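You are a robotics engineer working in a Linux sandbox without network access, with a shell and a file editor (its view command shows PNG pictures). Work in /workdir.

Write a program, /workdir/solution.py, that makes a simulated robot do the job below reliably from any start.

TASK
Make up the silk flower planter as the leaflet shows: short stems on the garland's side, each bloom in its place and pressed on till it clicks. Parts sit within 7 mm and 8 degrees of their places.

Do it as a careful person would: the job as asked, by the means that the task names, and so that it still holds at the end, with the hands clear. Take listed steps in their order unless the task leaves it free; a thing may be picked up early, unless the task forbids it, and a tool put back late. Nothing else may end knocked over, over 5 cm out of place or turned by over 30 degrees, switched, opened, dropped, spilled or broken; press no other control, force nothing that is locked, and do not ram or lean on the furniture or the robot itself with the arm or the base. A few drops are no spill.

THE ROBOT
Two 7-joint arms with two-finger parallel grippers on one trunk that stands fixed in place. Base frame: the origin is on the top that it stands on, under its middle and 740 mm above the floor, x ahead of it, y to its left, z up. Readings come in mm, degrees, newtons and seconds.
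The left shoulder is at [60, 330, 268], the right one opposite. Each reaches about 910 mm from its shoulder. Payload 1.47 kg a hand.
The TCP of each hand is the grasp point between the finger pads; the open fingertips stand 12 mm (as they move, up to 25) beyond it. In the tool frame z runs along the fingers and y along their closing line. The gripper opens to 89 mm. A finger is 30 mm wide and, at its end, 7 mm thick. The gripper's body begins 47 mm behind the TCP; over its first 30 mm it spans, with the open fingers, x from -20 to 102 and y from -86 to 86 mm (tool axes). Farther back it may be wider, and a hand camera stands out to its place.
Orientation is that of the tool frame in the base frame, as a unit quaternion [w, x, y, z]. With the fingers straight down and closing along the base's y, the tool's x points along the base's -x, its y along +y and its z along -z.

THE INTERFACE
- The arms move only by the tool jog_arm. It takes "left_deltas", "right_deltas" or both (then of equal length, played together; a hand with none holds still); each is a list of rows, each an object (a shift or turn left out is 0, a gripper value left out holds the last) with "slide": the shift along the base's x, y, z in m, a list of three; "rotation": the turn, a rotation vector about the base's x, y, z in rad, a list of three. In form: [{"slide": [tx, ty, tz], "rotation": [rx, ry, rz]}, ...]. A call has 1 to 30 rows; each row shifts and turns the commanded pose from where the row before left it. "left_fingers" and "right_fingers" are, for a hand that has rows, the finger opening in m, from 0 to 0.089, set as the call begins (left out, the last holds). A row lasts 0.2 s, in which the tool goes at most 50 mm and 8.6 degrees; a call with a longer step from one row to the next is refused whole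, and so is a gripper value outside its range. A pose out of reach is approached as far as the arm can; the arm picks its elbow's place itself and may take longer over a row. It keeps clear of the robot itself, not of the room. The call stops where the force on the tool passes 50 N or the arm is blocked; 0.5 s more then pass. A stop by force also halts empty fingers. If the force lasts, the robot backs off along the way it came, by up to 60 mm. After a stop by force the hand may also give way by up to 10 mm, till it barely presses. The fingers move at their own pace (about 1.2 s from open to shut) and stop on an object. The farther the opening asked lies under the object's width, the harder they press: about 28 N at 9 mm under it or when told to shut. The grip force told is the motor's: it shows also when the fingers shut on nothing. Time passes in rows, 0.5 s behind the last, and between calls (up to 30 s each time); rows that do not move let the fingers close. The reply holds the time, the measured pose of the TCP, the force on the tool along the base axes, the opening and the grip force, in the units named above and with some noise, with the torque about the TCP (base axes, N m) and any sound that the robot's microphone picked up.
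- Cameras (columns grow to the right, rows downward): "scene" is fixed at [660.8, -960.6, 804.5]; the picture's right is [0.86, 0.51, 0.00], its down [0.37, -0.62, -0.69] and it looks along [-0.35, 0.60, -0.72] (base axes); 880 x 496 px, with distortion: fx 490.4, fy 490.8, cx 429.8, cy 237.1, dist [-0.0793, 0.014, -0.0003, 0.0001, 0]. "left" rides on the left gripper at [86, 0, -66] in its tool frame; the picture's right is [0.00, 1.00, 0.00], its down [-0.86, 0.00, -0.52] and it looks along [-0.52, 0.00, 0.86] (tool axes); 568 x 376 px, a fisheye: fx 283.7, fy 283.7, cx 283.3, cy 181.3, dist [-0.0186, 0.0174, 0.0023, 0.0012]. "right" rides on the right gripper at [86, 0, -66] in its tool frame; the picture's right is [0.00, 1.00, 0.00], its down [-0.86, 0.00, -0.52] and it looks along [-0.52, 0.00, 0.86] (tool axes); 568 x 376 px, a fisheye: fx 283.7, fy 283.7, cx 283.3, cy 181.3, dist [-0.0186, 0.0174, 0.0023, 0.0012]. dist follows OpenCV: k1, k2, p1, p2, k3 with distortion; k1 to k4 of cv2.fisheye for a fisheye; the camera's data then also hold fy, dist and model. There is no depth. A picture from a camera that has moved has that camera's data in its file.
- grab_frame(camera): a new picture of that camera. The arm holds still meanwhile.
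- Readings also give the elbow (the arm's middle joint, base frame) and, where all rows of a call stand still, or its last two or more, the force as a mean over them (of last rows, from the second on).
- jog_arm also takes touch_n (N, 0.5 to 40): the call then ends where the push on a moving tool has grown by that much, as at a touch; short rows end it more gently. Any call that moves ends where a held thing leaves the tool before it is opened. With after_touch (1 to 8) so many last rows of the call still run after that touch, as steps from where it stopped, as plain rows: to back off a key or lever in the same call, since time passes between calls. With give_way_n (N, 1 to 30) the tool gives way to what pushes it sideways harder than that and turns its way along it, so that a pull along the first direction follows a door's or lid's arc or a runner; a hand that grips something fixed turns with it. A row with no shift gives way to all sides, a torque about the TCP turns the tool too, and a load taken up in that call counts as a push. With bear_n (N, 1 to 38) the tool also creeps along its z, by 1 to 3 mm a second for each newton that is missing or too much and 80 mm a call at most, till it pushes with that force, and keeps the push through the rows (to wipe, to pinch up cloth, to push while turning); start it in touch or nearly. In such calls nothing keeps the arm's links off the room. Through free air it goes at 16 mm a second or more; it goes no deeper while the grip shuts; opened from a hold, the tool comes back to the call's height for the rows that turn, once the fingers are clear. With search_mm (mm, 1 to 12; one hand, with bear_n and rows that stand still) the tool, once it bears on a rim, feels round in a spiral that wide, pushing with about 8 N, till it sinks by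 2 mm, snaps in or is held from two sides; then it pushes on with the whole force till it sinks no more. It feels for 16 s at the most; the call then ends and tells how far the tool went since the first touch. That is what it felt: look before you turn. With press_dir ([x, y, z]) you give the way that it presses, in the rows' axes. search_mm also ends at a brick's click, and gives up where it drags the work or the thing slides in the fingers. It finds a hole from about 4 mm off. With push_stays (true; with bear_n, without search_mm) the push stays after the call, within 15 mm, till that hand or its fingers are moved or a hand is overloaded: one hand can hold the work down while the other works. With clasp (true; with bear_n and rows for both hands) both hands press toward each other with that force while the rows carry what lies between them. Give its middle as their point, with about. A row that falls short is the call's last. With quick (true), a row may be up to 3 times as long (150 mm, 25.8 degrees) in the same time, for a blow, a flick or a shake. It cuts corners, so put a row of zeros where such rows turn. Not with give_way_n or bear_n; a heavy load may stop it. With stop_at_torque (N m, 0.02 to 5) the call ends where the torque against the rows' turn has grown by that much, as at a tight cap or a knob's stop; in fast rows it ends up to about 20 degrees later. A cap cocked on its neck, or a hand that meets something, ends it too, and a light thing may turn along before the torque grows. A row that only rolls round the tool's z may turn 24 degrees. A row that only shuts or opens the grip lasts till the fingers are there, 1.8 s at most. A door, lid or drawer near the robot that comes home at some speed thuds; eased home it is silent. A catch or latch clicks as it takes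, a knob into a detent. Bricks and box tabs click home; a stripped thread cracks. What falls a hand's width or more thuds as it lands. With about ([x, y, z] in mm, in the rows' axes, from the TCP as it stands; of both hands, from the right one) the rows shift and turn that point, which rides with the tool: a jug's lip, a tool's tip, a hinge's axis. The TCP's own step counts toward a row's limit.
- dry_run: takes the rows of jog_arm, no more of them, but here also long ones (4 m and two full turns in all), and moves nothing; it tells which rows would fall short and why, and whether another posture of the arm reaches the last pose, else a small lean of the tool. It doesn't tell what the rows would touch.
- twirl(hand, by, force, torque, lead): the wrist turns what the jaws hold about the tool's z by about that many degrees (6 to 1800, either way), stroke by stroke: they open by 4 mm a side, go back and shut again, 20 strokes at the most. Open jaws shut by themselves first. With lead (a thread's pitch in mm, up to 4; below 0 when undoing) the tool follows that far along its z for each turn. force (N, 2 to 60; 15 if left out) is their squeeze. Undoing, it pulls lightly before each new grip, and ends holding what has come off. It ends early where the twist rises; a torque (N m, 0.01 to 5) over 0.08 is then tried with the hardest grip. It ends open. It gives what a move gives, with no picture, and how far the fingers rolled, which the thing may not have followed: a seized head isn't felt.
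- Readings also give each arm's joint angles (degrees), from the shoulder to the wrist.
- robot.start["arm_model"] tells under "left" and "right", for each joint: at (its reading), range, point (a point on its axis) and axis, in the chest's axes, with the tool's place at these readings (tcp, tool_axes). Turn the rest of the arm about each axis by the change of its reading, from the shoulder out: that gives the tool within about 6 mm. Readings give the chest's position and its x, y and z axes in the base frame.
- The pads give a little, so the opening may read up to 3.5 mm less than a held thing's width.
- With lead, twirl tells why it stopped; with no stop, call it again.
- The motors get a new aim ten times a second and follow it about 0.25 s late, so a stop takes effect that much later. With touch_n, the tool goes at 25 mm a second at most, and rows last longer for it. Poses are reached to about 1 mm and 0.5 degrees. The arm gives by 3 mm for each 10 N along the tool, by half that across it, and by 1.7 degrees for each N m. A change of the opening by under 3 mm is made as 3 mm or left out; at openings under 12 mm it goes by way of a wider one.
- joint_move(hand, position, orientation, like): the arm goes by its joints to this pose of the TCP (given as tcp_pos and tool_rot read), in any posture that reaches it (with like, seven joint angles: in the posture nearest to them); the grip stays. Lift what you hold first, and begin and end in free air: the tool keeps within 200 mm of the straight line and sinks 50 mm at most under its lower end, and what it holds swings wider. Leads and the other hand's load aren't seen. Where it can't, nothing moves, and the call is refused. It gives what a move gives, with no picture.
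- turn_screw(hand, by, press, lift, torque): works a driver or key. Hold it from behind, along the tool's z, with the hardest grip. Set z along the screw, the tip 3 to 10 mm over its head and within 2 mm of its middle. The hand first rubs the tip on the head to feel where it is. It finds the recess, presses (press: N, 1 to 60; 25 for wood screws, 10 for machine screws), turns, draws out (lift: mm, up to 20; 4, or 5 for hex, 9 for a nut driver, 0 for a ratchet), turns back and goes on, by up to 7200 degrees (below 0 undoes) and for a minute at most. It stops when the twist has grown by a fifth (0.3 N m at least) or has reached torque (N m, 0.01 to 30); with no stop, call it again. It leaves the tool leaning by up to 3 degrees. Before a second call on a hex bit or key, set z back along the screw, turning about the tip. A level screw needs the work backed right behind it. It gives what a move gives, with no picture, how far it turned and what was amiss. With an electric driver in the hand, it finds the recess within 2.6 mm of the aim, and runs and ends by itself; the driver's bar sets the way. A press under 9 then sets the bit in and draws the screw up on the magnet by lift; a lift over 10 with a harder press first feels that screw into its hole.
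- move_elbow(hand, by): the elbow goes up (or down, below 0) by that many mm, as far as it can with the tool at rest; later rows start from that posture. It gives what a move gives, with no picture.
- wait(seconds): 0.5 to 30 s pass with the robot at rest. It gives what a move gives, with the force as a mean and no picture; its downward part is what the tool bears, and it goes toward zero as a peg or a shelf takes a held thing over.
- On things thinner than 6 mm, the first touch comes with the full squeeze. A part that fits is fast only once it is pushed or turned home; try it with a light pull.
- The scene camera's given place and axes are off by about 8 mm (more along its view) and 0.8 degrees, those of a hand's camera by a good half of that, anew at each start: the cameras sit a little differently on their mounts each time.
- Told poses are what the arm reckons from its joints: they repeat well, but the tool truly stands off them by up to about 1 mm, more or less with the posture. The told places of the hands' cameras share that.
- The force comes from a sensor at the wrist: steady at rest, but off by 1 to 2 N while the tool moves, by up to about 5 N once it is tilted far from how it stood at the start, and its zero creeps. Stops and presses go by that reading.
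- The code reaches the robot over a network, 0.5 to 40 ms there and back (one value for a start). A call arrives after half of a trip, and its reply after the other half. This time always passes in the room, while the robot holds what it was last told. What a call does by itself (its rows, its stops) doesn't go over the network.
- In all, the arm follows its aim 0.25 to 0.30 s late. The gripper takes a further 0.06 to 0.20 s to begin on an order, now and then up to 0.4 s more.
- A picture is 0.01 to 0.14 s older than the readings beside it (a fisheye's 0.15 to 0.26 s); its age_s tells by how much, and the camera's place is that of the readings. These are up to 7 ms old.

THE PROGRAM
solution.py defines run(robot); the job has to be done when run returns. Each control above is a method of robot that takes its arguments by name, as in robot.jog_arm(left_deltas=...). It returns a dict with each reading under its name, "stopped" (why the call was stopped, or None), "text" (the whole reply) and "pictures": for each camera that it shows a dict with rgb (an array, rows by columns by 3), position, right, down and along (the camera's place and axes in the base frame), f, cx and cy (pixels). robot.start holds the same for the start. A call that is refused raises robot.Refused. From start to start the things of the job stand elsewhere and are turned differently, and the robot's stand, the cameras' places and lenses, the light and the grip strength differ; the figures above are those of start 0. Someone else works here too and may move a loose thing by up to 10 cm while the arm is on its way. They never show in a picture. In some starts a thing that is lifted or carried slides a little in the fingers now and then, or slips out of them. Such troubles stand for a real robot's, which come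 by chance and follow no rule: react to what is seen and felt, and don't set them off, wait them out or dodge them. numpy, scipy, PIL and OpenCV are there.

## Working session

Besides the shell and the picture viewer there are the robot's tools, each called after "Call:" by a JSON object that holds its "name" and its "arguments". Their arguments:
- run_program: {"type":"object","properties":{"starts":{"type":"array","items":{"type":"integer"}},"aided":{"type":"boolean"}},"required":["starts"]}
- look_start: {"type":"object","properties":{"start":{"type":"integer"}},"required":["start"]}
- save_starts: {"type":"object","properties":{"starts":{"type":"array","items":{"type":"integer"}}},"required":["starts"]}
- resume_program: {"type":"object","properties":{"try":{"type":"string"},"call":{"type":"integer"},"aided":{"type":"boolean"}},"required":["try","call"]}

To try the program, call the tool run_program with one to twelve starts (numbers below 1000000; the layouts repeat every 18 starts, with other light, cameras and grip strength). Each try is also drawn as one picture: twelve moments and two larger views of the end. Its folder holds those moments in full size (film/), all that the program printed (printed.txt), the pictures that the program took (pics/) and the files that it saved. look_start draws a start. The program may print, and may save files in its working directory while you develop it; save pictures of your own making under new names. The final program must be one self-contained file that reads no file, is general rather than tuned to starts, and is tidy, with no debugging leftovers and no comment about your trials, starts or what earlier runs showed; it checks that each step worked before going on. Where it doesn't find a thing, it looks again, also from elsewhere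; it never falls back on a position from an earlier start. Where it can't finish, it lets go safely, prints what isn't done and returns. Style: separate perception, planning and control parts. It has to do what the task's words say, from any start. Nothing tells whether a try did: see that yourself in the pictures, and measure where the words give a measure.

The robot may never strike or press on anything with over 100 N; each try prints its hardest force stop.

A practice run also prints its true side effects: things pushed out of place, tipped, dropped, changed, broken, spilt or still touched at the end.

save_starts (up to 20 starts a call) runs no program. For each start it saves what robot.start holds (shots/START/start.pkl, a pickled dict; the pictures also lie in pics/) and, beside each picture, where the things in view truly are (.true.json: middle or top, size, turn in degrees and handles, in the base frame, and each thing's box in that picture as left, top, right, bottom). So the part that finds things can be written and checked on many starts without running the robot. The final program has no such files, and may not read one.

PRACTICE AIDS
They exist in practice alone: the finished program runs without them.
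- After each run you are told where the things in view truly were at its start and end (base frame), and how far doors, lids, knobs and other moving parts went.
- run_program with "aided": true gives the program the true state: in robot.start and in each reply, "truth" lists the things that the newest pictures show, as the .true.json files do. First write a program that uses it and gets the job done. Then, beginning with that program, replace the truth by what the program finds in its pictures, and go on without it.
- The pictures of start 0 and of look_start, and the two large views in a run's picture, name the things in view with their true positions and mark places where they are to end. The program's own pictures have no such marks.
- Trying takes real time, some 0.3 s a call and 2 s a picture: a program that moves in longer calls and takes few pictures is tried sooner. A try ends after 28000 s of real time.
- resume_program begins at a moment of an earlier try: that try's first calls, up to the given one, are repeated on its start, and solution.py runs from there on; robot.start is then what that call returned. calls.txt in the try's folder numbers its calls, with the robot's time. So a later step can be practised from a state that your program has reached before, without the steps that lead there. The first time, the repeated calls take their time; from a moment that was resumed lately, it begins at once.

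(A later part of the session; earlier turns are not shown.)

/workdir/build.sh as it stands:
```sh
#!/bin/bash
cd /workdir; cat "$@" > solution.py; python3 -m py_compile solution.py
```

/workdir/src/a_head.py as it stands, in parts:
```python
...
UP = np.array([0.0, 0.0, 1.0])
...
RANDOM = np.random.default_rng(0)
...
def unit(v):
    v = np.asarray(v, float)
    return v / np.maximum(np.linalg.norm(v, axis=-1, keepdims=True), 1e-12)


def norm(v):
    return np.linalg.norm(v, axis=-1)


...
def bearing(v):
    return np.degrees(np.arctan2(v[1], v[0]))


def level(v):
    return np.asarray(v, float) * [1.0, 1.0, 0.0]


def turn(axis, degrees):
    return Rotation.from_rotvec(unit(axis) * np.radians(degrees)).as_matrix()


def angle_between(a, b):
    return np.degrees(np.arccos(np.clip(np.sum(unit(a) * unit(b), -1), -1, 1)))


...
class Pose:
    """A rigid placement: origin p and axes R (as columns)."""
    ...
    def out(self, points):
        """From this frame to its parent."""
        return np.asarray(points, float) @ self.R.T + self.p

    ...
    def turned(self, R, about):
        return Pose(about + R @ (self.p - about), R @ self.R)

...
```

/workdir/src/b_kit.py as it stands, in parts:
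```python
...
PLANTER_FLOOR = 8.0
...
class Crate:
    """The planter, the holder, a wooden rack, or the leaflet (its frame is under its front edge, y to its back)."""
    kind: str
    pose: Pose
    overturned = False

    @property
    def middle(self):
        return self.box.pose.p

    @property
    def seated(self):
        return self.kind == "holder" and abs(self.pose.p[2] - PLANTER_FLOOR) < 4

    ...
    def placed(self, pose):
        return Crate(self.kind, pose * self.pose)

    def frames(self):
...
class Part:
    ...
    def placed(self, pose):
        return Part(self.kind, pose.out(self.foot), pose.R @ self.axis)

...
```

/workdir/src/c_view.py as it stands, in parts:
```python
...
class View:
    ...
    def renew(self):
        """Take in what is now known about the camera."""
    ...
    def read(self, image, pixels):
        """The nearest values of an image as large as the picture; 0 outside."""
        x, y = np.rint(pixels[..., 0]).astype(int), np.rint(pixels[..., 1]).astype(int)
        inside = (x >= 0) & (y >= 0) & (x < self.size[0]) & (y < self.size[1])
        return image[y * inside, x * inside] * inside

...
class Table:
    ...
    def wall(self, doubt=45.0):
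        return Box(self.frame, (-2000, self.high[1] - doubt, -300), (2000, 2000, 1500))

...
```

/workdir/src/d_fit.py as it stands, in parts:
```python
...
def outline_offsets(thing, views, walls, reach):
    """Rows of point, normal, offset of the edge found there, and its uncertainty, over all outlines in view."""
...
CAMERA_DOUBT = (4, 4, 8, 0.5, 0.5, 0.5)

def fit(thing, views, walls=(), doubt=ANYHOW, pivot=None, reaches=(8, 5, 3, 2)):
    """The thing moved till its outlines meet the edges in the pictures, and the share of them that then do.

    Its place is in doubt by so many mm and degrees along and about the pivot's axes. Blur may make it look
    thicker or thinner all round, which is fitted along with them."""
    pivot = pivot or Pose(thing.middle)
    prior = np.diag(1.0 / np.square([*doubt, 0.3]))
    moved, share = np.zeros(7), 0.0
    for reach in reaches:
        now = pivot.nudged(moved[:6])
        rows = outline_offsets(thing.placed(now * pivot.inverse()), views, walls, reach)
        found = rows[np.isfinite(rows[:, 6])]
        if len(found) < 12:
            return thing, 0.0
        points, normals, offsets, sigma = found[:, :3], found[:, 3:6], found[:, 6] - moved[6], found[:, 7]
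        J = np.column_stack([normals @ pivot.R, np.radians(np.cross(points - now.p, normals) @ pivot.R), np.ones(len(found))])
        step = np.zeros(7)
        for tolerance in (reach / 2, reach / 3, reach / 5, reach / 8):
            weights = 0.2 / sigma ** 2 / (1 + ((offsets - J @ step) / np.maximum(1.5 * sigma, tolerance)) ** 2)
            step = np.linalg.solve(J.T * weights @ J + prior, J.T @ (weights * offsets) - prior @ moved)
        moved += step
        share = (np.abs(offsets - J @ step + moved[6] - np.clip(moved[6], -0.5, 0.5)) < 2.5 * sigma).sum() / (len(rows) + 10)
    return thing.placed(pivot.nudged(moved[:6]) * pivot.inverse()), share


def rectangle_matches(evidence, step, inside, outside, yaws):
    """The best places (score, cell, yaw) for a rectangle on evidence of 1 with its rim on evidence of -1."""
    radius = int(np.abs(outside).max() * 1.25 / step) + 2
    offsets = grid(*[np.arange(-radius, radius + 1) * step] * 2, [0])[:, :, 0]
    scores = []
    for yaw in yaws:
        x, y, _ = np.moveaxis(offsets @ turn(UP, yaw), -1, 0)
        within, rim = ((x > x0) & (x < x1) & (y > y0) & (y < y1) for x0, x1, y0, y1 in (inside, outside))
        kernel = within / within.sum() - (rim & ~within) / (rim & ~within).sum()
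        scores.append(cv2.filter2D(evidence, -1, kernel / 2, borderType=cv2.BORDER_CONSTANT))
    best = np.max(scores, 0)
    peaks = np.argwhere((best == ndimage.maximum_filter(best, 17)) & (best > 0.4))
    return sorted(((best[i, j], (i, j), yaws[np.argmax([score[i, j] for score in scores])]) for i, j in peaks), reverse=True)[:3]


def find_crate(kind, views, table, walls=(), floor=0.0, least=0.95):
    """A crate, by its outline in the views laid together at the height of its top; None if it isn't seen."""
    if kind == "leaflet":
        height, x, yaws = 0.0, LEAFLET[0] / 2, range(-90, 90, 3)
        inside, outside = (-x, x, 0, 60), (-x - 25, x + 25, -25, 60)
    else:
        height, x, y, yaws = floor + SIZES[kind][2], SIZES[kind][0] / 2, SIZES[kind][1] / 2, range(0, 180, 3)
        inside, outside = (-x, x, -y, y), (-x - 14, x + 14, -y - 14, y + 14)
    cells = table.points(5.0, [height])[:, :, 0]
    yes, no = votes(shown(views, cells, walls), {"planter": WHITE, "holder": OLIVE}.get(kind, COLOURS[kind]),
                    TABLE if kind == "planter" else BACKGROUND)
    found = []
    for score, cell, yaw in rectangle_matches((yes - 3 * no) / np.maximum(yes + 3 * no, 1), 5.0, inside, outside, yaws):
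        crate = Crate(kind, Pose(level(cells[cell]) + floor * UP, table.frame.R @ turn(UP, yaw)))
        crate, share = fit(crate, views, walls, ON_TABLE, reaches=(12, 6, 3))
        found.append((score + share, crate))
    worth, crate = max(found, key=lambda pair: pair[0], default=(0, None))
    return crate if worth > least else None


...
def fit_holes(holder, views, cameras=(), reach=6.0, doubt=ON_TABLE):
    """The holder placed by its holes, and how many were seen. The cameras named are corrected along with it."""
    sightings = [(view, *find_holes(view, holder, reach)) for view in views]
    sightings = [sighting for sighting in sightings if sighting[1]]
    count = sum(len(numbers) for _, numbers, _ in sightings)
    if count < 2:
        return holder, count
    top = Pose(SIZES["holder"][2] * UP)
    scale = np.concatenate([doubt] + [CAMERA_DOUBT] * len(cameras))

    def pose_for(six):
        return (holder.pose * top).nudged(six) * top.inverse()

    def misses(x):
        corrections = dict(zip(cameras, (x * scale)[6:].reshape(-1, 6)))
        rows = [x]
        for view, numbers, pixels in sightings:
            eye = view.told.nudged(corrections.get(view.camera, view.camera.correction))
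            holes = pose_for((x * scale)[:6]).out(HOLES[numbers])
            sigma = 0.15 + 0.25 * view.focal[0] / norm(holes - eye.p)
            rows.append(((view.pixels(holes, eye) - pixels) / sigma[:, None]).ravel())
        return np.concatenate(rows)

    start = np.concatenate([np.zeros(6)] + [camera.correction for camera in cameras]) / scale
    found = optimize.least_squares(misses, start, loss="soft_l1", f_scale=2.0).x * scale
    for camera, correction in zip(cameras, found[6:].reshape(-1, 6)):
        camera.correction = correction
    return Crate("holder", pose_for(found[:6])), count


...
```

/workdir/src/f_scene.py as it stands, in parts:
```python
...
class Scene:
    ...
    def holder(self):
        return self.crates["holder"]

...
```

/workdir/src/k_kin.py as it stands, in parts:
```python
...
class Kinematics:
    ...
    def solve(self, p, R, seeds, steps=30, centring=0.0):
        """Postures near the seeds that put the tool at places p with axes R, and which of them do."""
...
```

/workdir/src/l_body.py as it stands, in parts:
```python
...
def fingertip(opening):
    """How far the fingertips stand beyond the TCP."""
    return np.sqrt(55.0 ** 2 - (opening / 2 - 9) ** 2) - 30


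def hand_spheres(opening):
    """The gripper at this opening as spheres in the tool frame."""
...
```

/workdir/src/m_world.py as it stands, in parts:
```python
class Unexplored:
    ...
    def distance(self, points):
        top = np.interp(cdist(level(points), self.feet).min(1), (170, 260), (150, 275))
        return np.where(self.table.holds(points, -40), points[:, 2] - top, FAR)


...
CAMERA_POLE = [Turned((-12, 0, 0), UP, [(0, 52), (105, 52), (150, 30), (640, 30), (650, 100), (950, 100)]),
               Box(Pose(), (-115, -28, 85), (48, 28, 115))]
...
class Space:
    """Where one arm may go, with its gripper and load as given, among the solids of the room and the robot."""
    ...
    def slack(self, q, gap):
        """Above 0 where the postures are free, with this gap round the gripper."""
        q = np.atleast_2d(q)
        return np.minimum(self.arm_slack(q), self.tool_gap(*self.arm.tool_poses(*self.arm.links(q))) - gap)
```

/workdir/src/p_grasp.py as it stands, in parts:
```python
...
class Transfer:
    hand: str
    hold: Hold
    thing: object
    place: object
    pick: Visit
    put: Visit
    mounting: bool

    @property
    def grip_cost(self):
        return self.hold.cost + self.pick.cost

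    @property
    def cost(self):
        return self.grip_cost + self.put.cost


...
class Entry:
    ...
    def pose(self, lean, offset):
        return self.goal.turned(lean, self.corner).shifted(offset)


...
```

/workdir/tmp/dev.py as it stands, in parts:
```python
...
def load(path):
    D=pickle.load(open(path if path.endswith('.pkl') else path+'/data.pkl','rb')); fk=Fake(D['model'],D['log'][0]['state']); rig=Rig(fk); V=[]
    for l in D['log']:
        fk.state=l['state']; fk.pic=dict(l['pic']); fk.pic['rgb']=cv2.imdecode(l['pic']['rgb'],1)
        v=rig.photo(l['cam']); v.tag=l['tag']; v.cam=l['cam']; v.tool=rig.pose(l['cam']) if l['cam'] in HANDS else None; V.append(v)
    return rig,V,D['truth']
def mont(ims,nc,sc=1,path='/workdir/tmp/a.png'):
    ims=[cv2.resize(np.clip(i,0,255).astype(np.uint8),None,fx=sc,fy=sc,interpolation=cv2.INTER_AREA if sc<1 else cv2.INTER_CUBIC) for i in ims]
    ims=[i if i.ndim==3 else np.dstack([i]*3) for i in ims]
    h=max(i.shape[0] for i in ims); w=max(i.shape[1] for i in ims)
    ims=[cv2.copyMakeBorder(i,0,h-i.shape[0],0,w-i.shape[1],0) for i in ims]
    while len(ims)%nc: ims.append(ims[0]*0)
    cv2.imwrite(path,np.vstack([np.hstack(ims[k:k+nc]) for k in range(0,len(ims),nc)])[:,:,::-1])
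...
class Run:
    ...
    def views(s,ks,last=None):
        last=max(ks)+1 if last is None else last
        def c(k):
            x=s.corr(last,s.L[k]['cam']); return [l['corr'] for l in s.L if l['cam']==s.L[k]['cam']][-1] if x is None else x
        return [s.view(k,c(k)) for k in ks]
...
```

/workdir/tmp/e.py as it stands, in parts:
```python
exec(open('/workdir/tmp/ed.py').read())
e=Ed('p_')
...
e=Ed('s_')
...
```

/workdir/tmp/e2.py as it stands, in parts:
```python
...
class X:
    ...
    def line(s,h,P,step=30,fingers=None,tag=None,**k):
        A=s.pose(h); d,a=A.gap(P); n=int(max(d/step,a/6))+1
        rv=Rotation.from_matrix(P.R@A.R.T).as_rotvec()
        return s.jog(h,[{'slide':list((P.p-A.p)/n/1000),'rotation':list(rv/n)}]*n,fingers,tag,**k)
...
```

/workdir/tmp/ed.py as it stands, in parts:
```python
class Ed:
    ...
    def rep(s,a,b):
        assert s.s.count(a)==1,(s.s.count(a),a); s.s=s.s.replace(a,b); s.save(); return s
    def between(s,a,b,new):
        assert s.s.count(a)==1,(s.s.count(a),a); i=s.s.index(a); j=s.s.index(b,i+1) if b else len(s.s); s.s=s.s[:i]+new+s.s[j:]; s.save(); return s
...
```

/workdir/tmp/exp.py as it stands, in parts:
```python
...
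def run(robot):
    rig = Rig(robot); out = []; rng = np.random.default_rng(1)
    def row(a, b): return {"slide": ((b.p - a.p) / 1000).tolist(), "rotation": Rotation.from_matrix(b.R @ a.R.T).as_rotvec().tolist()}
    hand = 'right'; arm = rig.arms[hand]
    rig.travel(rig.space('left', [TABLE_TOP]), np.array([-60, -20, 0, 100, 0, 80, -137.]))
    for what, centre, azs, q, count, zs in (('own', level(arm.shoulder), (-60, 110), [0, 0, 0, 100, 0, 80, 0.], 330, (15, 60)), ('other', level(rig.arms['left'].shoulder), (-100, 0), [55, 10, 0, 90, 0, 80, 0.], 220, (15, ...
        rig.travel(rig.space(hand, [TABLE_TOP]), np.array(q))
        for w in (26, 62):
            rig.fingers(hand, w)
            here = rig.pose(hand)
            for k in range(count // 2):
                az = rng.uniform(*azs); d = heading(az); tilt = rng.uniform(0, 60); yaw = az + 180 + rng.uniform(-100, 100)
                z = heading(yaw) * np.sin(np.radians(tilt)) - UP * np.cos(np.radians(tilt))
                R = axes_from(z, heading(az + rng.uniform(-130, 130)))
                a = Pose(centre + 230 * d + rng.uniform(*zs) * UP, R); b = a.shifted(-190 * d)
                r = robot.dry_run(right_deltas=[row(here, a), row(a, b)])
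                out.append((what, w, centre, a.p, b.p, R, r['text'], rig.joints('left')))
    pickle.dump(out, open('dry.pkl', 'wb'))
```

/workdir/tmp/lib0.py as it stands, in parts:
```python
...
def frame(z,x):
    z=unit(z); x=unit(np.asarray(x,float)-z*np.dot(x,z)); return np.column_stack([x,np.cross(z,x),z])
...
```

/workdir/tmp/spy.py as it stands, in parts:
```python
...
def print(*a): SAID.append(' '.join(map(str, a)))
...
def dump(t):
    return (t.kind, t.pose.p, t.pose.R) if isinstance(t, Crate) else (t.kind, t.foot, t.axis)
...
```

Call:
{"name": "run_program", "arguments": {"starts": [0], "aided": true}}

```text
start 0: the program crashed; ended at 1 s after 1 calls; force stops 1, the hardest at 50 N; side effects: none; picture: runs/027_start0/film.png
truly, at the start (base frame, mm): garland planter middle [323.0, -425.0, 26.0], turned -132.0 degrees; stem holder middle [441.0, -217.0, 31.0], turned 149.0 degrees; short stem middle [164.0, -197.0, 12.0], turned -41.0 degrees; long stem middle [217.0, 60.0, 11.0], turned -24.0 degrees; short stem middle [182.0, -128.0, 66.0], turned -45.0 degrees; long stem middle [61.0, -202.0, 11.0], turned -40.0 degrees; short stem middle [269.0, -274.0, 12.0], turned -155.0 degrees; long stem middle [311.0, -34.0, 11.0], turned -87.0 degrees; silk bloom middle [551.0, -592.0, 20.0], turned -121.0 degrees; silk bloom middle [494.0, -547.0, 20.0], turned 102.0 degrees; silk bloom middle [702.0, -412.0, 20.0], turned -176.0 degrees; silk bloom middle [631.0, -378.0, 20.0], turned -142.0 degrees; silk bloom middle [531.0, -377.0, 30.0], turned -38.0 degrees; silk bloom middle [663.0, -575.0, 20.0], turned -35.0 degrees; planter leaflet middle [550.0, -11.0, 133.0], turned -45.0 degrees; stem block middle [202.0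, -103.0, 18.0], turned -45.0 degrees
truly, at the end (base frame, mm): garland planter middle [323.0, -425.0, 26.0], turned -132.0 degrees; stem holder middle [441.0, -217.0, 31.0], turned 149.0 degrees; short stem middle [164.0, -197.0, 12.0], turned -41.0 degrees; long stem middle [217.0, 60.0, 11.0], turned -24.0 degrees; short stem middle [182.0, -128.0, 66.0], turned -45.0 degrees; long stem middle [61.0, -202.0, 11.0], turned -40.0 degrees; short stem middle [269.0, -274.0, 12.0], turned -155.0 degrees; long stem middle [311.0, -34.0, 11.0], turned -87.0 degrees; silk bloom middle [551.0, -592.0, 20.0], turned -121.0 degrees; silk bloom middle [494.0, -547.0, 20.0], turned 102.0 degrees; silk bloom middle [702.0, -412.0, 20.0], turned -176.0 degrees; silk bloom middle [631.0, -378.0, 20.0], turned -142.0 degrees; silk bloom middle [531.0, -377.0, 30.0], turned -38.0 degrees; silk bloom middle [663.0, -575.0, 20.0], turned -35.0 degrees; planter leaflet middle [550.0, -11.0, 133.0], turned -45.0 degrees
Traceback (most recent call last):
  File "solution.py", line 2705, in run
    rig.travel(rig.space('left', [TABLE_TOP]), np.array([-60, -20, 0, 100, 0, 80, -137.]))
    ~~~~~~~~~~^^^^^^^^^^^^^^^^^^^^^^^^^^^^^^^^^^^^^^^^^^^^^^^^^^^^^^^^^^^^^^^^^^^^^^^^^^^^
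  File "solution.py", line 2157, in travel
    if all(self._swing(space.arm, corner, corner is path[-1]) for corner in path):
       ~~~^^^^^^^^^^^^^^^^^^^^^^^^^^^^^^^^^^^^^^^^^^^^^^^^^^^^^^^^^^^^^^^^^^^^^^^
  File "solution.py", line 2157, in <genexpr>
    if all(self._swing(space.arm, corner, corner is path[-1]) for corner in path):
           ~~~~~~~~~~~^^^^^^^^^^^^^^^^^^^^^^^^^^^^^^^^^^^^^^^
  File "solution.py", line 2167, in _swing
    if not self._joint_move(arm, q):
           ~~~~~~~~~~~~~~~~^^^^^^^^
  File "solution.py", line 2187, in _joint_move
    raise Trouble(f"the {arm.hand} arm was stopped on its way: {self.state['stopped']}")
<run_path>.Trouble: the left arm was stopped on its way: stopped (left hand): the force on the tool passed its limit at 50 N (the readings are from after the stop); the commanded pose is now the measured one
```

```bash
cd /workdir && sed -i "s/np.array(\[-60, -20, 0, 100, 0, 80, -137.\])/np.array([5, -35, 0, 90, 0, 70, -137.])/; s/\[0, 0, 0, 100, 0, 80, 0.\], 330/[0, -25, 0, 100, 0, 80, 0.], 330/; s/\[55, 10, 0, 90, 0, 80, 0.\]/[40, -15, 0, 95, 0, 80, 0.]/; s/\[30, 0, 0, 100, 0, 80, 0.\]/[30, -20, 0, 100, 0, 80, 0.]/" tmp/exp.py && cat > tmp/q.py <<'E'
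exec(open('/workdir/tmp/dev.py').read())
R=Run('025_start36')
for h,q in (('left',[5,-35,0,90,0,70,-137.]),('right',[0,-25,0,100,0,80,0.]),('right',[40,-15,0,95,0,80,0.]),('right',[30,-20,0,100,0,80,0.])):
    p=R.rig.arms[h].pose(np.array(q)).p; print(h,p,R.table.wall().distance(p[None]))
E
python3 tmp/q.py; ./build.sh src/*.py tmp/exp.py
```

```text
left [415.42 299.01 718.92] [77.34]
right [ 467.68 -329.98  527.81] [489.34]
right [408.23 -37.8  494.62] [322.62]
right [ 431.36 -115.59  491.29] [361.88]
```

```bash
cd /workdir && sed -i "s/\[5, -35, 0, 90, 0, 70, -137.\]/[20, -45, 0, 115, 0, 60, -137.]/" tmp/exp.py && cat > tmp/q.py <<'E'
exec(open('/workdir/tmp/dev.py').read())
R=Run('025_start36')
a=R.rig.arms['left']; q=np.array([20,-45,0,115,0,60,-137.]); q0=np.array([33.9, 11.8, 8.8, 90.2, -1.8, 78.2, -137.1])
sp=Space(a,hand_spheres(88),[R.table.wall()],CAMERA_POLE); print(a.pose(q).p, sp.slack(np.linspace(q0,q,8),0))
E
python3 tmp/q.py; ./build.sh src/*.py tmp/exp.py
```

```text
[401.26 205.92 602.02] [23. 23. 23. 23. 23. 23. 23. 23.]
```

Call:
{"name": "run_program", "arguments": {"starts": [0], "aided": true}}

```text
start 0: the program ran to its end; ended at 31 s after 682 calls; force stops 0; side effects: none; picture: runs/028_start0/film.png
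truly, at the start (base frame, mm): garland planter middle [323.0, -425.0, 26.0], turned -132.0 degrees; stem holder middle [441.0, -217.0, 31.0], turned 149.0 degrees; short stem middle [164.0, -197.0, 12.0], turned -41.0 degrees; long stem middle [217.0, 60.0, 11.0], turned -24.0 degrees; short stem middle [182.0, -128.0, 66.0], turned -45.0 degrees; long stem middle [61.0, -202.0, 11.0], turned -40.0 degrees; short stem middle [269.0, -274.0, 12.0], turned -155.0 degrees; long stem middle [311.0, -34.0, 11.0], turned -87.0 degrees; silk bloom middle [551.0, -592.0, 20.0], turned -121.0 degrees; silk bloom middle [494.0, -547.0, 20.0], turned 102.0 degrees; silk bloom middle [702.0, -412.0, 20.0], turned -176.0 degrees; silk bloom middle [631.0, -378.0, 20.0], turned -142.0 degrees; silk bloom middle [531.0, -377.0, 30.0], turned -38.0 degrees; silk bloom middle [663.0, -575.0, 20.0], turned -35.0 degrees; planter leaflet middle [550.0, -11.0, 133.0], turned -45.0 degrees; stem block middle [202.0, -103.0, 18.0], turned -45.0 degrees
truly, at the end (base frame, mm): garland planter middle [323.0, -425.0, 26.0], turned -132.0 degrees; stem holder middle [441.0, -217.0, 31.0], turned 149.0 degrees; short stem middle [164.0, -197.0, 12.0], turned -41.0 degrees; long stem middle [217.0, 60.0, 11.0], turned -24.0 degrees; short stem middle [182.0, -128.0, 66.0], turned -45.0 degrees; long stem middle [61.0, -202.0, 11.0], turned -40.0 degrees; short stem middle [269.0, -274.0, 12.0], turned -155.0 degrees; long stem middle [311.0, -34.0, 11.0], turned -87.0 degrees; silk bloom middle [551.0, -592.0, 20.0], turned -121.0 degrees; silk bloom middle [494.0, -547.0, 20.0], turned 102.0 degrees; silk bloom middle [702.0, -412.0, 20.0], turned -176.0 degrees; silk bloom middle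 [631.0, -378.0, 20.0], turned -142.0 degrees; silk bloom middle [531.0, -377.0, 30.0], turned -38.0 degrees; silk bloom middle [663.0, -575.0, 20.0], turned -35.0 degrees; planter leaflet middle [550.0, -11.0, 133.0], turned -45.0 degrees
```

```bash
cd /workdir && cat > tmp/q.py <<'E'
exec(open('/workdir/tmp/dev.py').read())
import re,collections
O=pickle.load(open('runs/028_start0/dry.pkl','rb'))
C=collections.Counter(); S=collections.defaultdict(list)
for what,w,c,a,b,R,t,ql in O:
    m=re.search(r'short: row 2 \(row 2: ([^;]*); short by ([\d.]+) mm and ([\d.]+)',t)
    C[what,m[1] if m else t[:60]]+=1
    if m and float(m[3])<1.5 and 'joint' not in m[1]:
        p=b+unit(a-b)*float(m[2]); S[what].append((w,c,Pose(p,R),m[1]))
for k,v in sorted(C.items()): print(k,v)
pickle.dump({k:[(w,c,P.p,P.R,why) for w,c,P,why in v] for k,v in S.items()},open('tmp/stops.pkl','wb'))
for what,L in S.items():
    rows=[]
    for w,c,P,why in L:
        hs=hand_spheres(w); X=P.out(hs[:,:3]); rad=norm(level(X-c))-hs[:,3]; big=hs[:,3]>7.5
        k=np.argmin(rad); kb=np.flatnonzero(big)[np.argmin(rad[big])]
        rows.append((w,rad[k],*hs[k],X[k,2],rad[kb],norm(level(P.p-c)),P.p[2],bearing(P.p-c)))
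    rows=np.array(rows); print(what,len(rows)); print(' w rad | sphere | z | bulky rad, tcp rad, z, az'); 
    print(np.percentile(rows[:,1],[0,10,25,50,75,90,100]))
    print(rows[np.argsort(rows[:,1])][::max(len(rows)//22,1)].round().astype(int))
E
python3 tmp/q.py
```

```text
('other', 'joint 1, 2 at its end (1 is at the shoulder)') 1
('other', 'right hand would fall short: row 1, 2 (row 1: joint 1 at its') 1
('other', 'right hand would fall short: row 1, 2 (row 1: the arm is str') 22
('other', 'right hand would fall short: row 1, 2 (row 1: the arm would ') 22
('other', 'the arm is stretched') 1
('other', 'the arm would meet the other arm') 24
('other', "the arm would meet the robot's body") 149
('own', 'joint 2, 4 at its end (1 is at the shoulder)') 16
('own', 'joint 4 at its end (1 is at the shoulder)') 58
('own', 'joint 4, 7 at its end (1 is at the shoulder)') 1
('own', 'right hand would fall short: row 1, 2 (row 1: joint 2 at its') 1
('own', 'right hand would fall short: row 1, 2 (row 1: joint 2, 7 at ') 4
('own', 'right hand would fall short: row 1, 2 (row 1: the arm would ') 30
('own', "the arm would meet the robot's body") 220
('pole', 'joint 5 at its end (1 is at the shoulder)') 1
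('pole', 'right hand would fall short: row 1, 2 (row 1: joint 2, 4 at ') 17
('pole', 'right hand would fall short: row 1, 2 (row 1: joint 4 at its') 1
('pole', 'right hand would fall short: row 1, 2 (row 1: joint 4, 7 at ') 2
('pole', 'right hand would fall short: row 1, 2 (row 1: the arm would ') 27
('pole', "the arm would meet the robot's body") 72
own 220
 w rad | sphere | z | bulky rad, tcp rad, z, az
[ 44.47  69.64  74.65  80.66  84.91  92.63 183.55]
[[ 62  44 -15  37  20   0   4  58  77  27  55]
 [ 26  67 -15  13  25   0  12  81  92  24 -38]
 [ 26  69 -45  -7 -92  17 152  69 107  54  36]
 [ 62  72 -15  37  20   0  25  85 105  32  52]
 [ 62  73 -15 -31  20   0  17  87  95  32 -22]
 [ 26  74 -15  19  25   0  19  79 107  19  38]
 [ 62  75  15 -37  20   0  50  85 117  42 -51]
 [ 26  77 -15 -13  25   0  20  90 102  34 -13]
 [ 26  78 -15  19  25   0  53  87 113  53  49]
 [ 26  79 -45  -7 -92  17 111  79 101  31 -11]
 [ 26  80 -15  19  25   0  24  89 111  39   5]
 [ 26  81 -15 -19  25   0  22  83 110  29 -32]
 [ 26  81 -15  19  25   0  44  89 116  46 -37]
 [ 26  82  15 -19  25   0  29  89 116  33  21]
 [ 62  83  15  37  20   0  64  92 128  58  25]
 [ 62  84 -15  37  20   0  61  97 119  38 -12]
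 [ 62  85 -15 -37  20   0  21  88 129  19  -9]
 [ 26  85 -15 -19  25   0  46  90 117  38   6]
 [ 62  86  15 -37  20   0  27  89 131  29   2]
 [ 62  89   0 -68 -59   8  72  89 151  58  36]
 [ 26  95   0  55 -48   8  73  95 145  18  48]
 [ 62 107  91   0 -81  20 123 107 165  26 -40]]
other 174
 w rad | sphere | z | bulky rad, tcp rad, z, az
[ 57.91  66.82  70.9   76.96  82.01  87.   179.81]
[[ 26  58 -15 -19  25   0  15  71  88  21 -71]
 [ 26  64 -15  19  25   0   7  74  96  18 -51]
 [ 26  66   0 -55 -48   8 109  66 110  52 -54]
 [ 62  68 -45  -7 -92  17 115  68 116  18 -19]
 [ 26  68 -45  -7 -92  17 121  68 123  38  -3]
 [ 26  69   0 -55 -48   8 110  69 110  47 -55]
 [ 26  71 -45   7 -92  17 130  71 120  45 -20]
 [ 26  72 -15  19  25   0  41  83 107  39 -70]
 [ 62  73   0  68 -59   8 115  73 122  35 -53]
 [ 26  74   0 -55 -48   8 112  74 131  58 -53]
 [ 26  75   0  55 -48   8 112  75 129  57 -51]
 [ 62  76   0 -68 -59   8 110  76 122  35 -62]
 [ 62  76  15  37  20   0  52  87 119  40 -66]
 [ 62  78   0 -68 -59   8 115  78 129  39 -35]
 [ 62  78  15  37  20   0  33  86 120  35 -62]
 [ 62  79   0 -68 -59   8 127  79 131  54 -16]
 [ 62  80 -15  37  20   0  57  82 108  45 -47]
 [ 62  81   0  68 -59   8  95  81 151  33 -87]
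 [ 26  81  15 -19  25   0  50  87 114  52 -39]
 [ 62  82 -15 -37  20   0  77  94 114  56 -40]
 [ 26  84   0  55 -48   8  88  84 137  37 -56]
 [ 62  85 -15  37  20   0  32  98 116  60  -7]
 [ 62  86   0 -68 -59   8  94  86 138  23 -38]
 [ 26  88   0  55 -48   8  86  88 147  34 -14]
 [ 26 104   0 -55 -48   8  73 104 165  23 -90]]
pole 72
 w rad | sphere | z | bulky rad, tcp rad, z, az
[ 22.34  39.15  45.07  50.02  60.56  65.43 147.76]
[[ 62  22 -45   7 -92  17 114  22  79  19  46]
 [ 62  30 -45   7 -92  17 126  30  88  33  37]
 [ 26  37   0  55 -48   8  88  37  95  40  57]
 [ 26  39 -45  -7 -92  17 121  39  82  23 -33]
 [ 62  42   0  68 -59   8 103  42 108  38 -35]
 [ 62  45   0  68 -59   8  98  45 117  40 -41]
 [ 26  45   0  55 -48   8  93  45  98  35  31]
 [ 62  46 -15 -37  20   0  78  59  82  58 -18]
 [ 62  47 -45  -7 -92  17 143  47  80  53   7]
 [ 62  47   0  68 -59   8  87  47 116  22  -3]
 [ 26  48  18  40 -56  11  80  48  96  19   6]
 [ 62  49 -45  -7 -92  17 136  49  86  37 -14]
 [ 26  51 -10  40 -56  11 115  51  93  57  15]
 [ 26  52   0  55 -48   8  79  52  87  16  40]
 [ 62  54 -45   7 -92  17 125  54  93  27  54]
 [ 62  55 -45  -7 -92  17 115  55 102  22 -14]
 [ 62  58 -15 -37  20   0  16  67 101  18  32]
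 [ 26  60 -15 -19  25   0  20  64  92  19  29]
 [ 62  61  18  40 -56  11  79  61 105  17 -26]
 [ 62  62 -15  37  20   0  50  65 107  55  29]
 [ 62  65 -15  37  20   0  48  70 110  49  -8]
 [ 26  65   0  55 -48   8  55  65 101  21 -43]
 [ 62  66 -15  37  20   0  42  68 107  43   2]
 [ 62  67 -15 -37  20   0  26  68 108  28  26]]
```

```bash
cd /workdir && cat > tmp/q.py <<'E'
exec(open('/workdir/tmp/dev.py').read())
S=pickle.load(open('tmp/stops.pkl','rb'))
L=[x for k in ('own','other') for x in S[k] if 'body' in x[4]]; own=np.array([k=='own' for k in ('own','other') for x in S[k] if 'body' in x[4]])
W=np.array([x[0] for x in L]); C=np.array([x[1] for x in L]); P=np.array([x[2] for x in L]); R=np.array([x[3] for x in L])
tip=np.array([fingertip(w) for w in W])
def rad(x,y,z):
    X=P+np.einsum('nij,nj->ni',R,np.column_stack(np.broadcast_arrays(x+0*W,y,z))); return norm(level(X-C)),X[:,2]
def parts(v):
    out=[]
    def add(x,y,z,r):
        d,h=rad(x,y,z); out.append(d-r+v[13]*np.maximum(h-v[14],0)/100)
    for s in (1,-1):
        add(0,s*(W/2*v[15]+v[0]),tip-v[1],v[2])
        add(0,s*(W/2*v[16]+v[3]),v[4],v[5])
    add(v[6],0,v[7],v[8]); add(v[9],0,v[10],v[11])
    return np.array(out)
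def res(v): return np.concatenate([parts(v).min(0)-v[12]*own, 0.02*(v-v0)/sc])
v0=np.array([5,10,85,35,-50,90, 0,-100,120, 90,-80,95, 0, 0,80,1,0.6]); sc=np.array([1]*15+[.03,.03])
best=None
for k in range(25):
    r=optimize.least_squares(res,v0+(k>0)*RANDOM.normal(0,8,17)*sc,loss='cauchy',f_scale=2,x_scale=sc)
    if best is None or r.cost<best.cost: best=r
print(best.x); e=res(best.x)[:len(L)]; print(np.percentile(e,[1,5,10,25,50,75,90,95,99])); print(np.bincount(parts(best.x).argmin(0)))
w=parts(best.x).argmin(0)
for k in range(6):
    if (w==k).any(): print(k,np.percentile(e[w==k],[5,25,50,75,95]))
E
python3 tmp/q.py
```

```text
[  -4.23    7.89   93.69   50.08  -53.41   92.41  -26.81 -105.11  117.2   119.52 -117.89  101.1     4.06   18.19   68.02    1.09    0.55]
[-17.8  -11.85  -9.24  -4.79  -0.11   3.45   6.82  18.94  72.05]
[104  63  92  72  34   4]
0 [-14.28  -4.26   0.24   3.86   9.44]
1 [-10.61  -5.32   0.94   5.68  19.92]
2 [-13.34  -5.49  -1.1    2.43   7.29]
3 [-10.33  -4.94  -0.11   3.28  24.32]
4 [-7.51 -2.    0.4   3.45 24.22]
5 [-0.17 -0.12 -0.08  0.02  0.2 ]
```

```bash
cd /workdir && cat > tmp/q.py <<'E'
exec(open('/workdir/tmp/dev.py').read())
S=pickle.load(open('tmp/stops.pkl','rb'))
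for k in S:
    print(k,np.sort([norm(level(x[2]-x[1])) for x in S[k] if 'body' in x[4]]).round().astype(int).tolist())
E
python3 tmp/q.py
```

```text
own [77, 85, 86, 92, 92, 95, 95, 95, 96, 98, 98, 98, 98, 99, 99, 99, 99, 99, 99, 101, 101, 102, 102, 102, 102, 102, 102, 104, 105, 105, 105, 107, 107, 107, 107, 107, 107, 107, 107, 108, 108, 108, 108, 108, 108, 108, 110, 110, 110, 110, 110, 110, 110, 110, 111, 111, 111, 111, 111, 111, 111, 111, 111, 111, 111, 111, 111, 112, 113, 113, 113, 113, 113, 113, 113, 113, 113, 113, 114, 114, 114, 114, 114, 115, 115, 116, 116, 116, 116, 116, 116, 116, 116, 116, 117, 117, 117, 117, 117, 117, 117, 117, 117, 117, 117, 117, 117, 117, 117, 117, 119, 119, 119, 119, 119, 119, 120, 120, 120, 120, 120, 120, 120, 120, 120, 120, 122, 122, 122, 122, 122, 122, 122, 122, 123, 123, 123, 123, 123, 123, 123, 123, 123, 125, 125, 125, 125, 125, 126, 126, 126, 126, 126, 126, 126, 126, 126, 126, 126, 128, 128, 128, 128, 129, 129, 129, 129, 129, 129, 131, 131, 131, 132, 132, 132, 132, 132, 133, 135, 135, 135, 137, 137, 138, 139, 139, 141, 141, 141, 142, 142, 145, 145, 145, 150, 150, 151, 151, 151, 153, 153, 159, 159, 159, 163, 163, 163, 165, 168, 169, 171, 171, 177, 181, 182, 183, 183, 194, 205, 227]
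other [88, 88, 89, 92, 96, 99, 99, 99, 101, 101, 104, 104, 105, 105, 105, 105, 105, 105, 106, 107, 107, 107, 107, 108, 108, 108, 108, 108, 108, 108, 108, 110, 110, 110, 110, 110, 110, 111, 111, 111, 111, 111, 111, 111, 111, 113, 113, 113, 113, 113, 113, 113, 114, 114, 114, 114, 114, 114, 114, 116, 116, 116, 116, 116, 116, 116, 116, 117, 117, 119, 119, 119, 119, 120, 120, 120, 120, 120, 120, 120, 122, 122, 122, 122, 122, 123, 123, 123, 123, 123, 123, 123, 125, 125, 125, 125, 125, 125, 126, 126, 126, 126, 127, 128, 128, 128, 128, 128, 128, 129, 129, 129, 129, 129, 129, 129, 129, 129, 130, 131, 131, 132, 132, 132, 133, 135, 135, 135, 135, 135, 135, 137, 138, 138, 141, 141, 142, 142, 144, 144, 145, 147, 147, 150, 154, 162, 171, 193, 205]
pole [74, 77, 79, 80, 82, 82, 82, 83, 83, 84, 85, 85, 85, 86, 86, 86, 87, 88, 88, 88, 89, 90, 92, 92, 92, 92, 92, 92, 93, 93, 93, 93, 93, 95, 95, 95, 95, 96, 96, 96, 96, 96, 98, 98, 101, 101, 101, 101, 102, 102, 104, 104, 105, 105, 107, 107, 107, 108, 108, 110, 110, 110, 111, 111, 111, 114, 116, 116, 116, 117, 122, 218]
```

```bash
cd /workdir && cat > tmp/q.py <<'E'
exec(open('/workdir/tmp/dev.py').read())
S=pickle.load(open('tmp/stops.pkl','rb'))
im=np.full((800,1500,3),255,np.uint8)
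for col,k in enumerate(('own','other','pole')):
    for w,c,p,R,why in S[k]:
        if 'body' not in why: continue
        hs=hand_spheres(w); X=Pose(p,R).out(hs[:,:3]); rad=norm(level(X-c))-hs[:,3]; j=np.argmin(rad)
        colr=(255,0,0) if hs[j,2]>-20 else (0,150,0) if abs(hs[j,1])>30 else (0,0,255)
        cv2.circle(im,(int(col*500+rad[j]*4),int(390-X[j,2]*2)),3,colr,-1)
        e=unit(level(X[j]-c))*rad[j]; cv2.circle(im,(int(col*500+250+e[0]*1.8),int(600-e[1]*1.8)),3,colr,-1)
    for r in (60,70,80,90,100): cv2.line(im,(col*500+r*4,0),(col*500+r*4,390),(150,150,150),1)
    for z in (0,50,100,150): cv2.line(im,(col*500,390-2*z),(col*500+480,390-2*z),(150,150,150),1)
    for r in (60,80,100): cv2.circle(im,(col*500+250,600),int(r*1.8),(150,150,150),1)
mont([im],1)
E
python3 tmp/q.py
```

```text
(no output)
```

View /workdir/tmp/a.png

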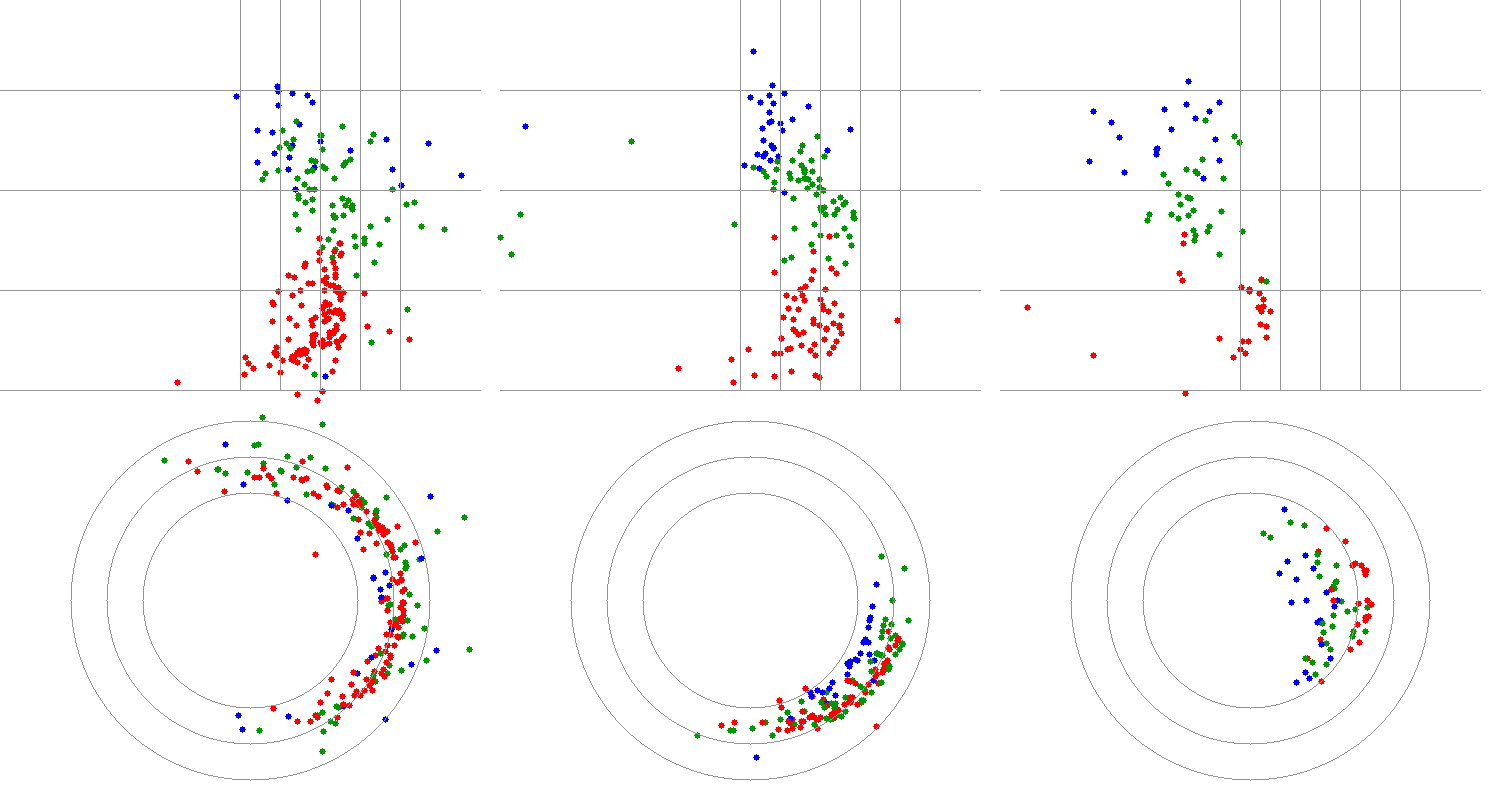

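```bash
cd /workdir && cat > tmp/q.py <<'E'
exec(open('/workdir/tmp/dev.py').read())
S=pickle.load(open('tmp/stops.pkl','rb'))
L=[x for k in ('own','other') for x in S[k] if 'body' in x[4]]
X=np.array([Pose(x[2]-x[1],x[3]).out(hand_spheres(x[0])[:,:3]) for x in L]); r=hand_spheres(26)[:,3]
def caps(cx,z0,z1,R): return (norm(X-np.stack([cx+0*X[...,2],0*X[...,2],np.clip(X[...,2],z0,z1)],-1))-r-R).min(1)
def res(v): return np.minimum(caps(*v[:4]),caps(v[4],v[5],400,v[6]))
for v0 in ([12,45,60,72,0,100,66],[20,50,50,64,0,60,68]):
    f=optimize.least_squares(res,v0,loss='cauchy',f_scale=2); print(f.x,f.cost); print(np.percentile(res(f.x),[1,5,10,25,50,75,90,95,99]))
own=np.array([k=='own' for k in ('own','other') for x in S[k] if 'body' in x[4]])
e=res(f.x); print(np.percentile(e[own],[5,25,50,75,90,95]),np.percentile(e[~own],[5,25,50,75,90,95]))
big=r>7.5; X0,r0=X,r; X,r=X[:,big],r[big]; print('bulky only',np.percentile(res(f.x),[1,5,10,25,50,75,90,95,99]))
L=[x for x in S['pole'] if 'body' in x[4]]
print(np.percentile([min(s.distance(Pose(x[2],x[3]).out(hand_spheres(x[0])[:,:3])).__sub__(r0).min() for s in CAMERA_POLE) for x in L],[5,25,50,75,90,95]))
E
python3 tmp/q.py
```

```text
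[16.79 52.92 74.52 70.61 -4.53 53.85 71.04] 874.9106962431628
[-7.96 -4.58 -2.92 -1.65  0.29  2.22  9.58 19.37 79.68]
[16.7  52.95 74.48 70.68 -4.81 60.38 71.25] 874.7278236197446
[-7.96 -4.57 -2.94 -1.61  0.28  2.2   9.58 19.37 79.64]
[-3.74 -1.53  0.26  2.86 14.76 25.27] [-5.61 -1.89  0.3   1.71  2.75  3.75]
bulky only [-7.73 -4.37 -1.91  1.05  3.04  7.29 12.7  20.23 79.64]
[-18.28 -11.06  -3.59   8.12  13.36  14.18]
```

```bash
cd /workdir && cat tmp/ed.py && cat > tmp/e1.py <<'E'
exec(open('/workdir/tmp/ed.py').read())
e=Ed('b_')
e.rep('''    """The planter, the holder, a wooden rack, or the leaflet (its frame is under its front edge, y to its back)."""
    kind: str
    pose: Pose
    overturned = False
''','''    """The planter, the holder (seated once it is in the planter), a wooden rack, or the leaflet
    (its frame is under its front edge, y to its back)."""
    kind: str
    pose: Pose
    seated: bool = False
''')
e.rep('''    @property
    def seated(self):
        return self.kind == "holder" and abs(self.pose.p[2] - PLANTER_FLOOR) < 4
''','''    @property
    def lean(self):
        return angle_between(self.pose.R[:, 2], UP)

    @property
    def overturned(self):
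        return self.lean > 50
''')
e.rep('''        return Crate(self.kind, pose * self.pose)
''','''        return replace(self, pose=pose * self.pose)

    def rolled(self, degrees):
        """Turned about its long axis."""
        return self.placed(Pose().turned(turn(self.pose.R[:, 0], degrees), self.middle))
''')
e=Ed('d_')
e.rep('''def fit(thing, views,''','''def effects(rows, pose):
    """How far the outline's points move out for each mm and degree that it is moved along and about the pose's axes."""
    points, normals = rows[:, :3], rows[:, 3:6]
    return np.column_stack([normals @ pose.R, np.radians(np.cross(points - pose.p, normals) @ pose.R)])


def robust_step(J, offsets, sigma, reach, doubt, moved):
    """The step that explains most of the offsets, for unknowns that have already been moved within their doubt."""
    prior, step = np.diag(1.0 / np.square(doubt)), np.zeros(len(doubt))
    for tolerance in (reach / 2, reach / 3, reach / 5, reach / 8):
        weights = 0.2 / sigma ** 2 / (1 + ((offsets - J @ step) / np.maximum(1.5 * sigma, tolerance)) ** 2)
        step = np.linalg.solve(J.T * weights @ J + prior, J.T @ (weights * offsets) - prior @ moved)
    return step


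def fit(thing, views,''')
e.rep('''    prior = np.diag(1.0 / np.square([*doubt, 0.3]))
''','')
e.between('''        points, normals, offsets, sigma = found[:, :3]''','''        moved += step
''','''        J, offsets, sigma = np.column_stack([effects(found, now), np.ones(len(found))]), found[:, 6] - moved[6], found[:, 7]
        step = robust_step(J, offsets, sigma, reach, [*doubt, 0.3], moved)
''')
e.rep('''def rectangle_matches(''','''def fit_camera(views, things):
    """Correct the views' camera by the outlines of things whose places are known. Returns how many points tell."""
    camera, found = views[0].camera, []
    doubt = np.concatenate([CAMERA_DOUBT] + [(0.8, 0.8, 0.8, 0.5, 0.5, 0.5)] * len(things))
    for reach in (12, 7, 4, 2.5):
        blocks, found = [], []
        for (number, thing), view in itertools.product(enumerate(things, 1), views):
            walls = [wall for crate in things if isinstance(crate, Crate) and crate is not thing for wall in crate.walls()]
            rows = outline_offsets(thing, [view], walls, reach)
            found.append(rows[np.isfinite(rows[:, 6])])
            blocks.append(np.zeros((len(found[-1]), len(doubt))))
            blocks[-1][:, :6] = -effects(found[-1], view.pose)
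            blocks[-1][:, 6 * number:6 * number + 6] = effects(found[-1], Pose(thing.middle))
        found, moved = np.vstack(found), np.pad(camera.correction, (0, len(doubt) - 6))
        camera.correction = camera.correction + robust_step(np.vstack(blocks), found[:, 6], found[:, 7], reach, doubt, moved)[:6]
        for view in views:
            view.renew()
    return len(found)


def rectangle_matches(''')
e.rep('''        crate = Crate(kind, Pose(level(cells[cell]) + floor * UP, table.frame.R @ turn(UP, yaw)))''',
'''        crate = Crate(kind, Pose(level(cells[cell]) + floor * UP, table.frame.R @ turn(UP, yaw)), floor > 0)''')
e.rep('''[0])[:, :, 0]
    for number, hole in''','''[0])[:, :, 0] @ holder.pose.R.T
    for number, hole in''')
e.rep('''    return Crate("holder", pose_for(found[:6])), count''','''    return replace(holder, pose=pose_for(found[:6])), count''')
E
python3 tmp/e1.py; grep -n "found\[:, 6\]\|moved += step\|share = (np" src/d_fit.py
```

```text
class Ed:
    def __init__(s,name):
        import glob; s.p=glob.glob('/workdir/src/'+name+'*.py')[0] if '/' not in name else '/workdir/'+name; s.s=open(s.p).read()
    def rep(s,a,b):
        assert s.s.count(a)==1,(s.s.count(a),a); s.s=s.s.replace(a,b); s.save(); return s
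    def between(s,a,b,new):
        assert s.s.count(a)==1,(s.s.count(a),a); i=s.s.index(a); j=s.s.index(b,i+1) if b else len(s.s); s.s=s.s[:i]+new+s.s[j:]; s.save(); return s
    def save(s): open(s.p,'w').write(s.s)
128:        J, offsets, sigma = np.column_stack([effects(found, now), np.ones(len(found))]), found[:, 6] - moved[6], found[:, 7]
130:        moved += step
131:        share = (np.abs(offsets - J @ step + moved[6] - np.clip(moved[6], -0.5, 0.5)) < 2.5 * sigma).sum() / (len(rows) + 10)
149:        camera.correction = camera.correction + robust_step(np.vstack(blocks), found[:, 6], found[:, 7], reach, doubt, moved)[:6]
```

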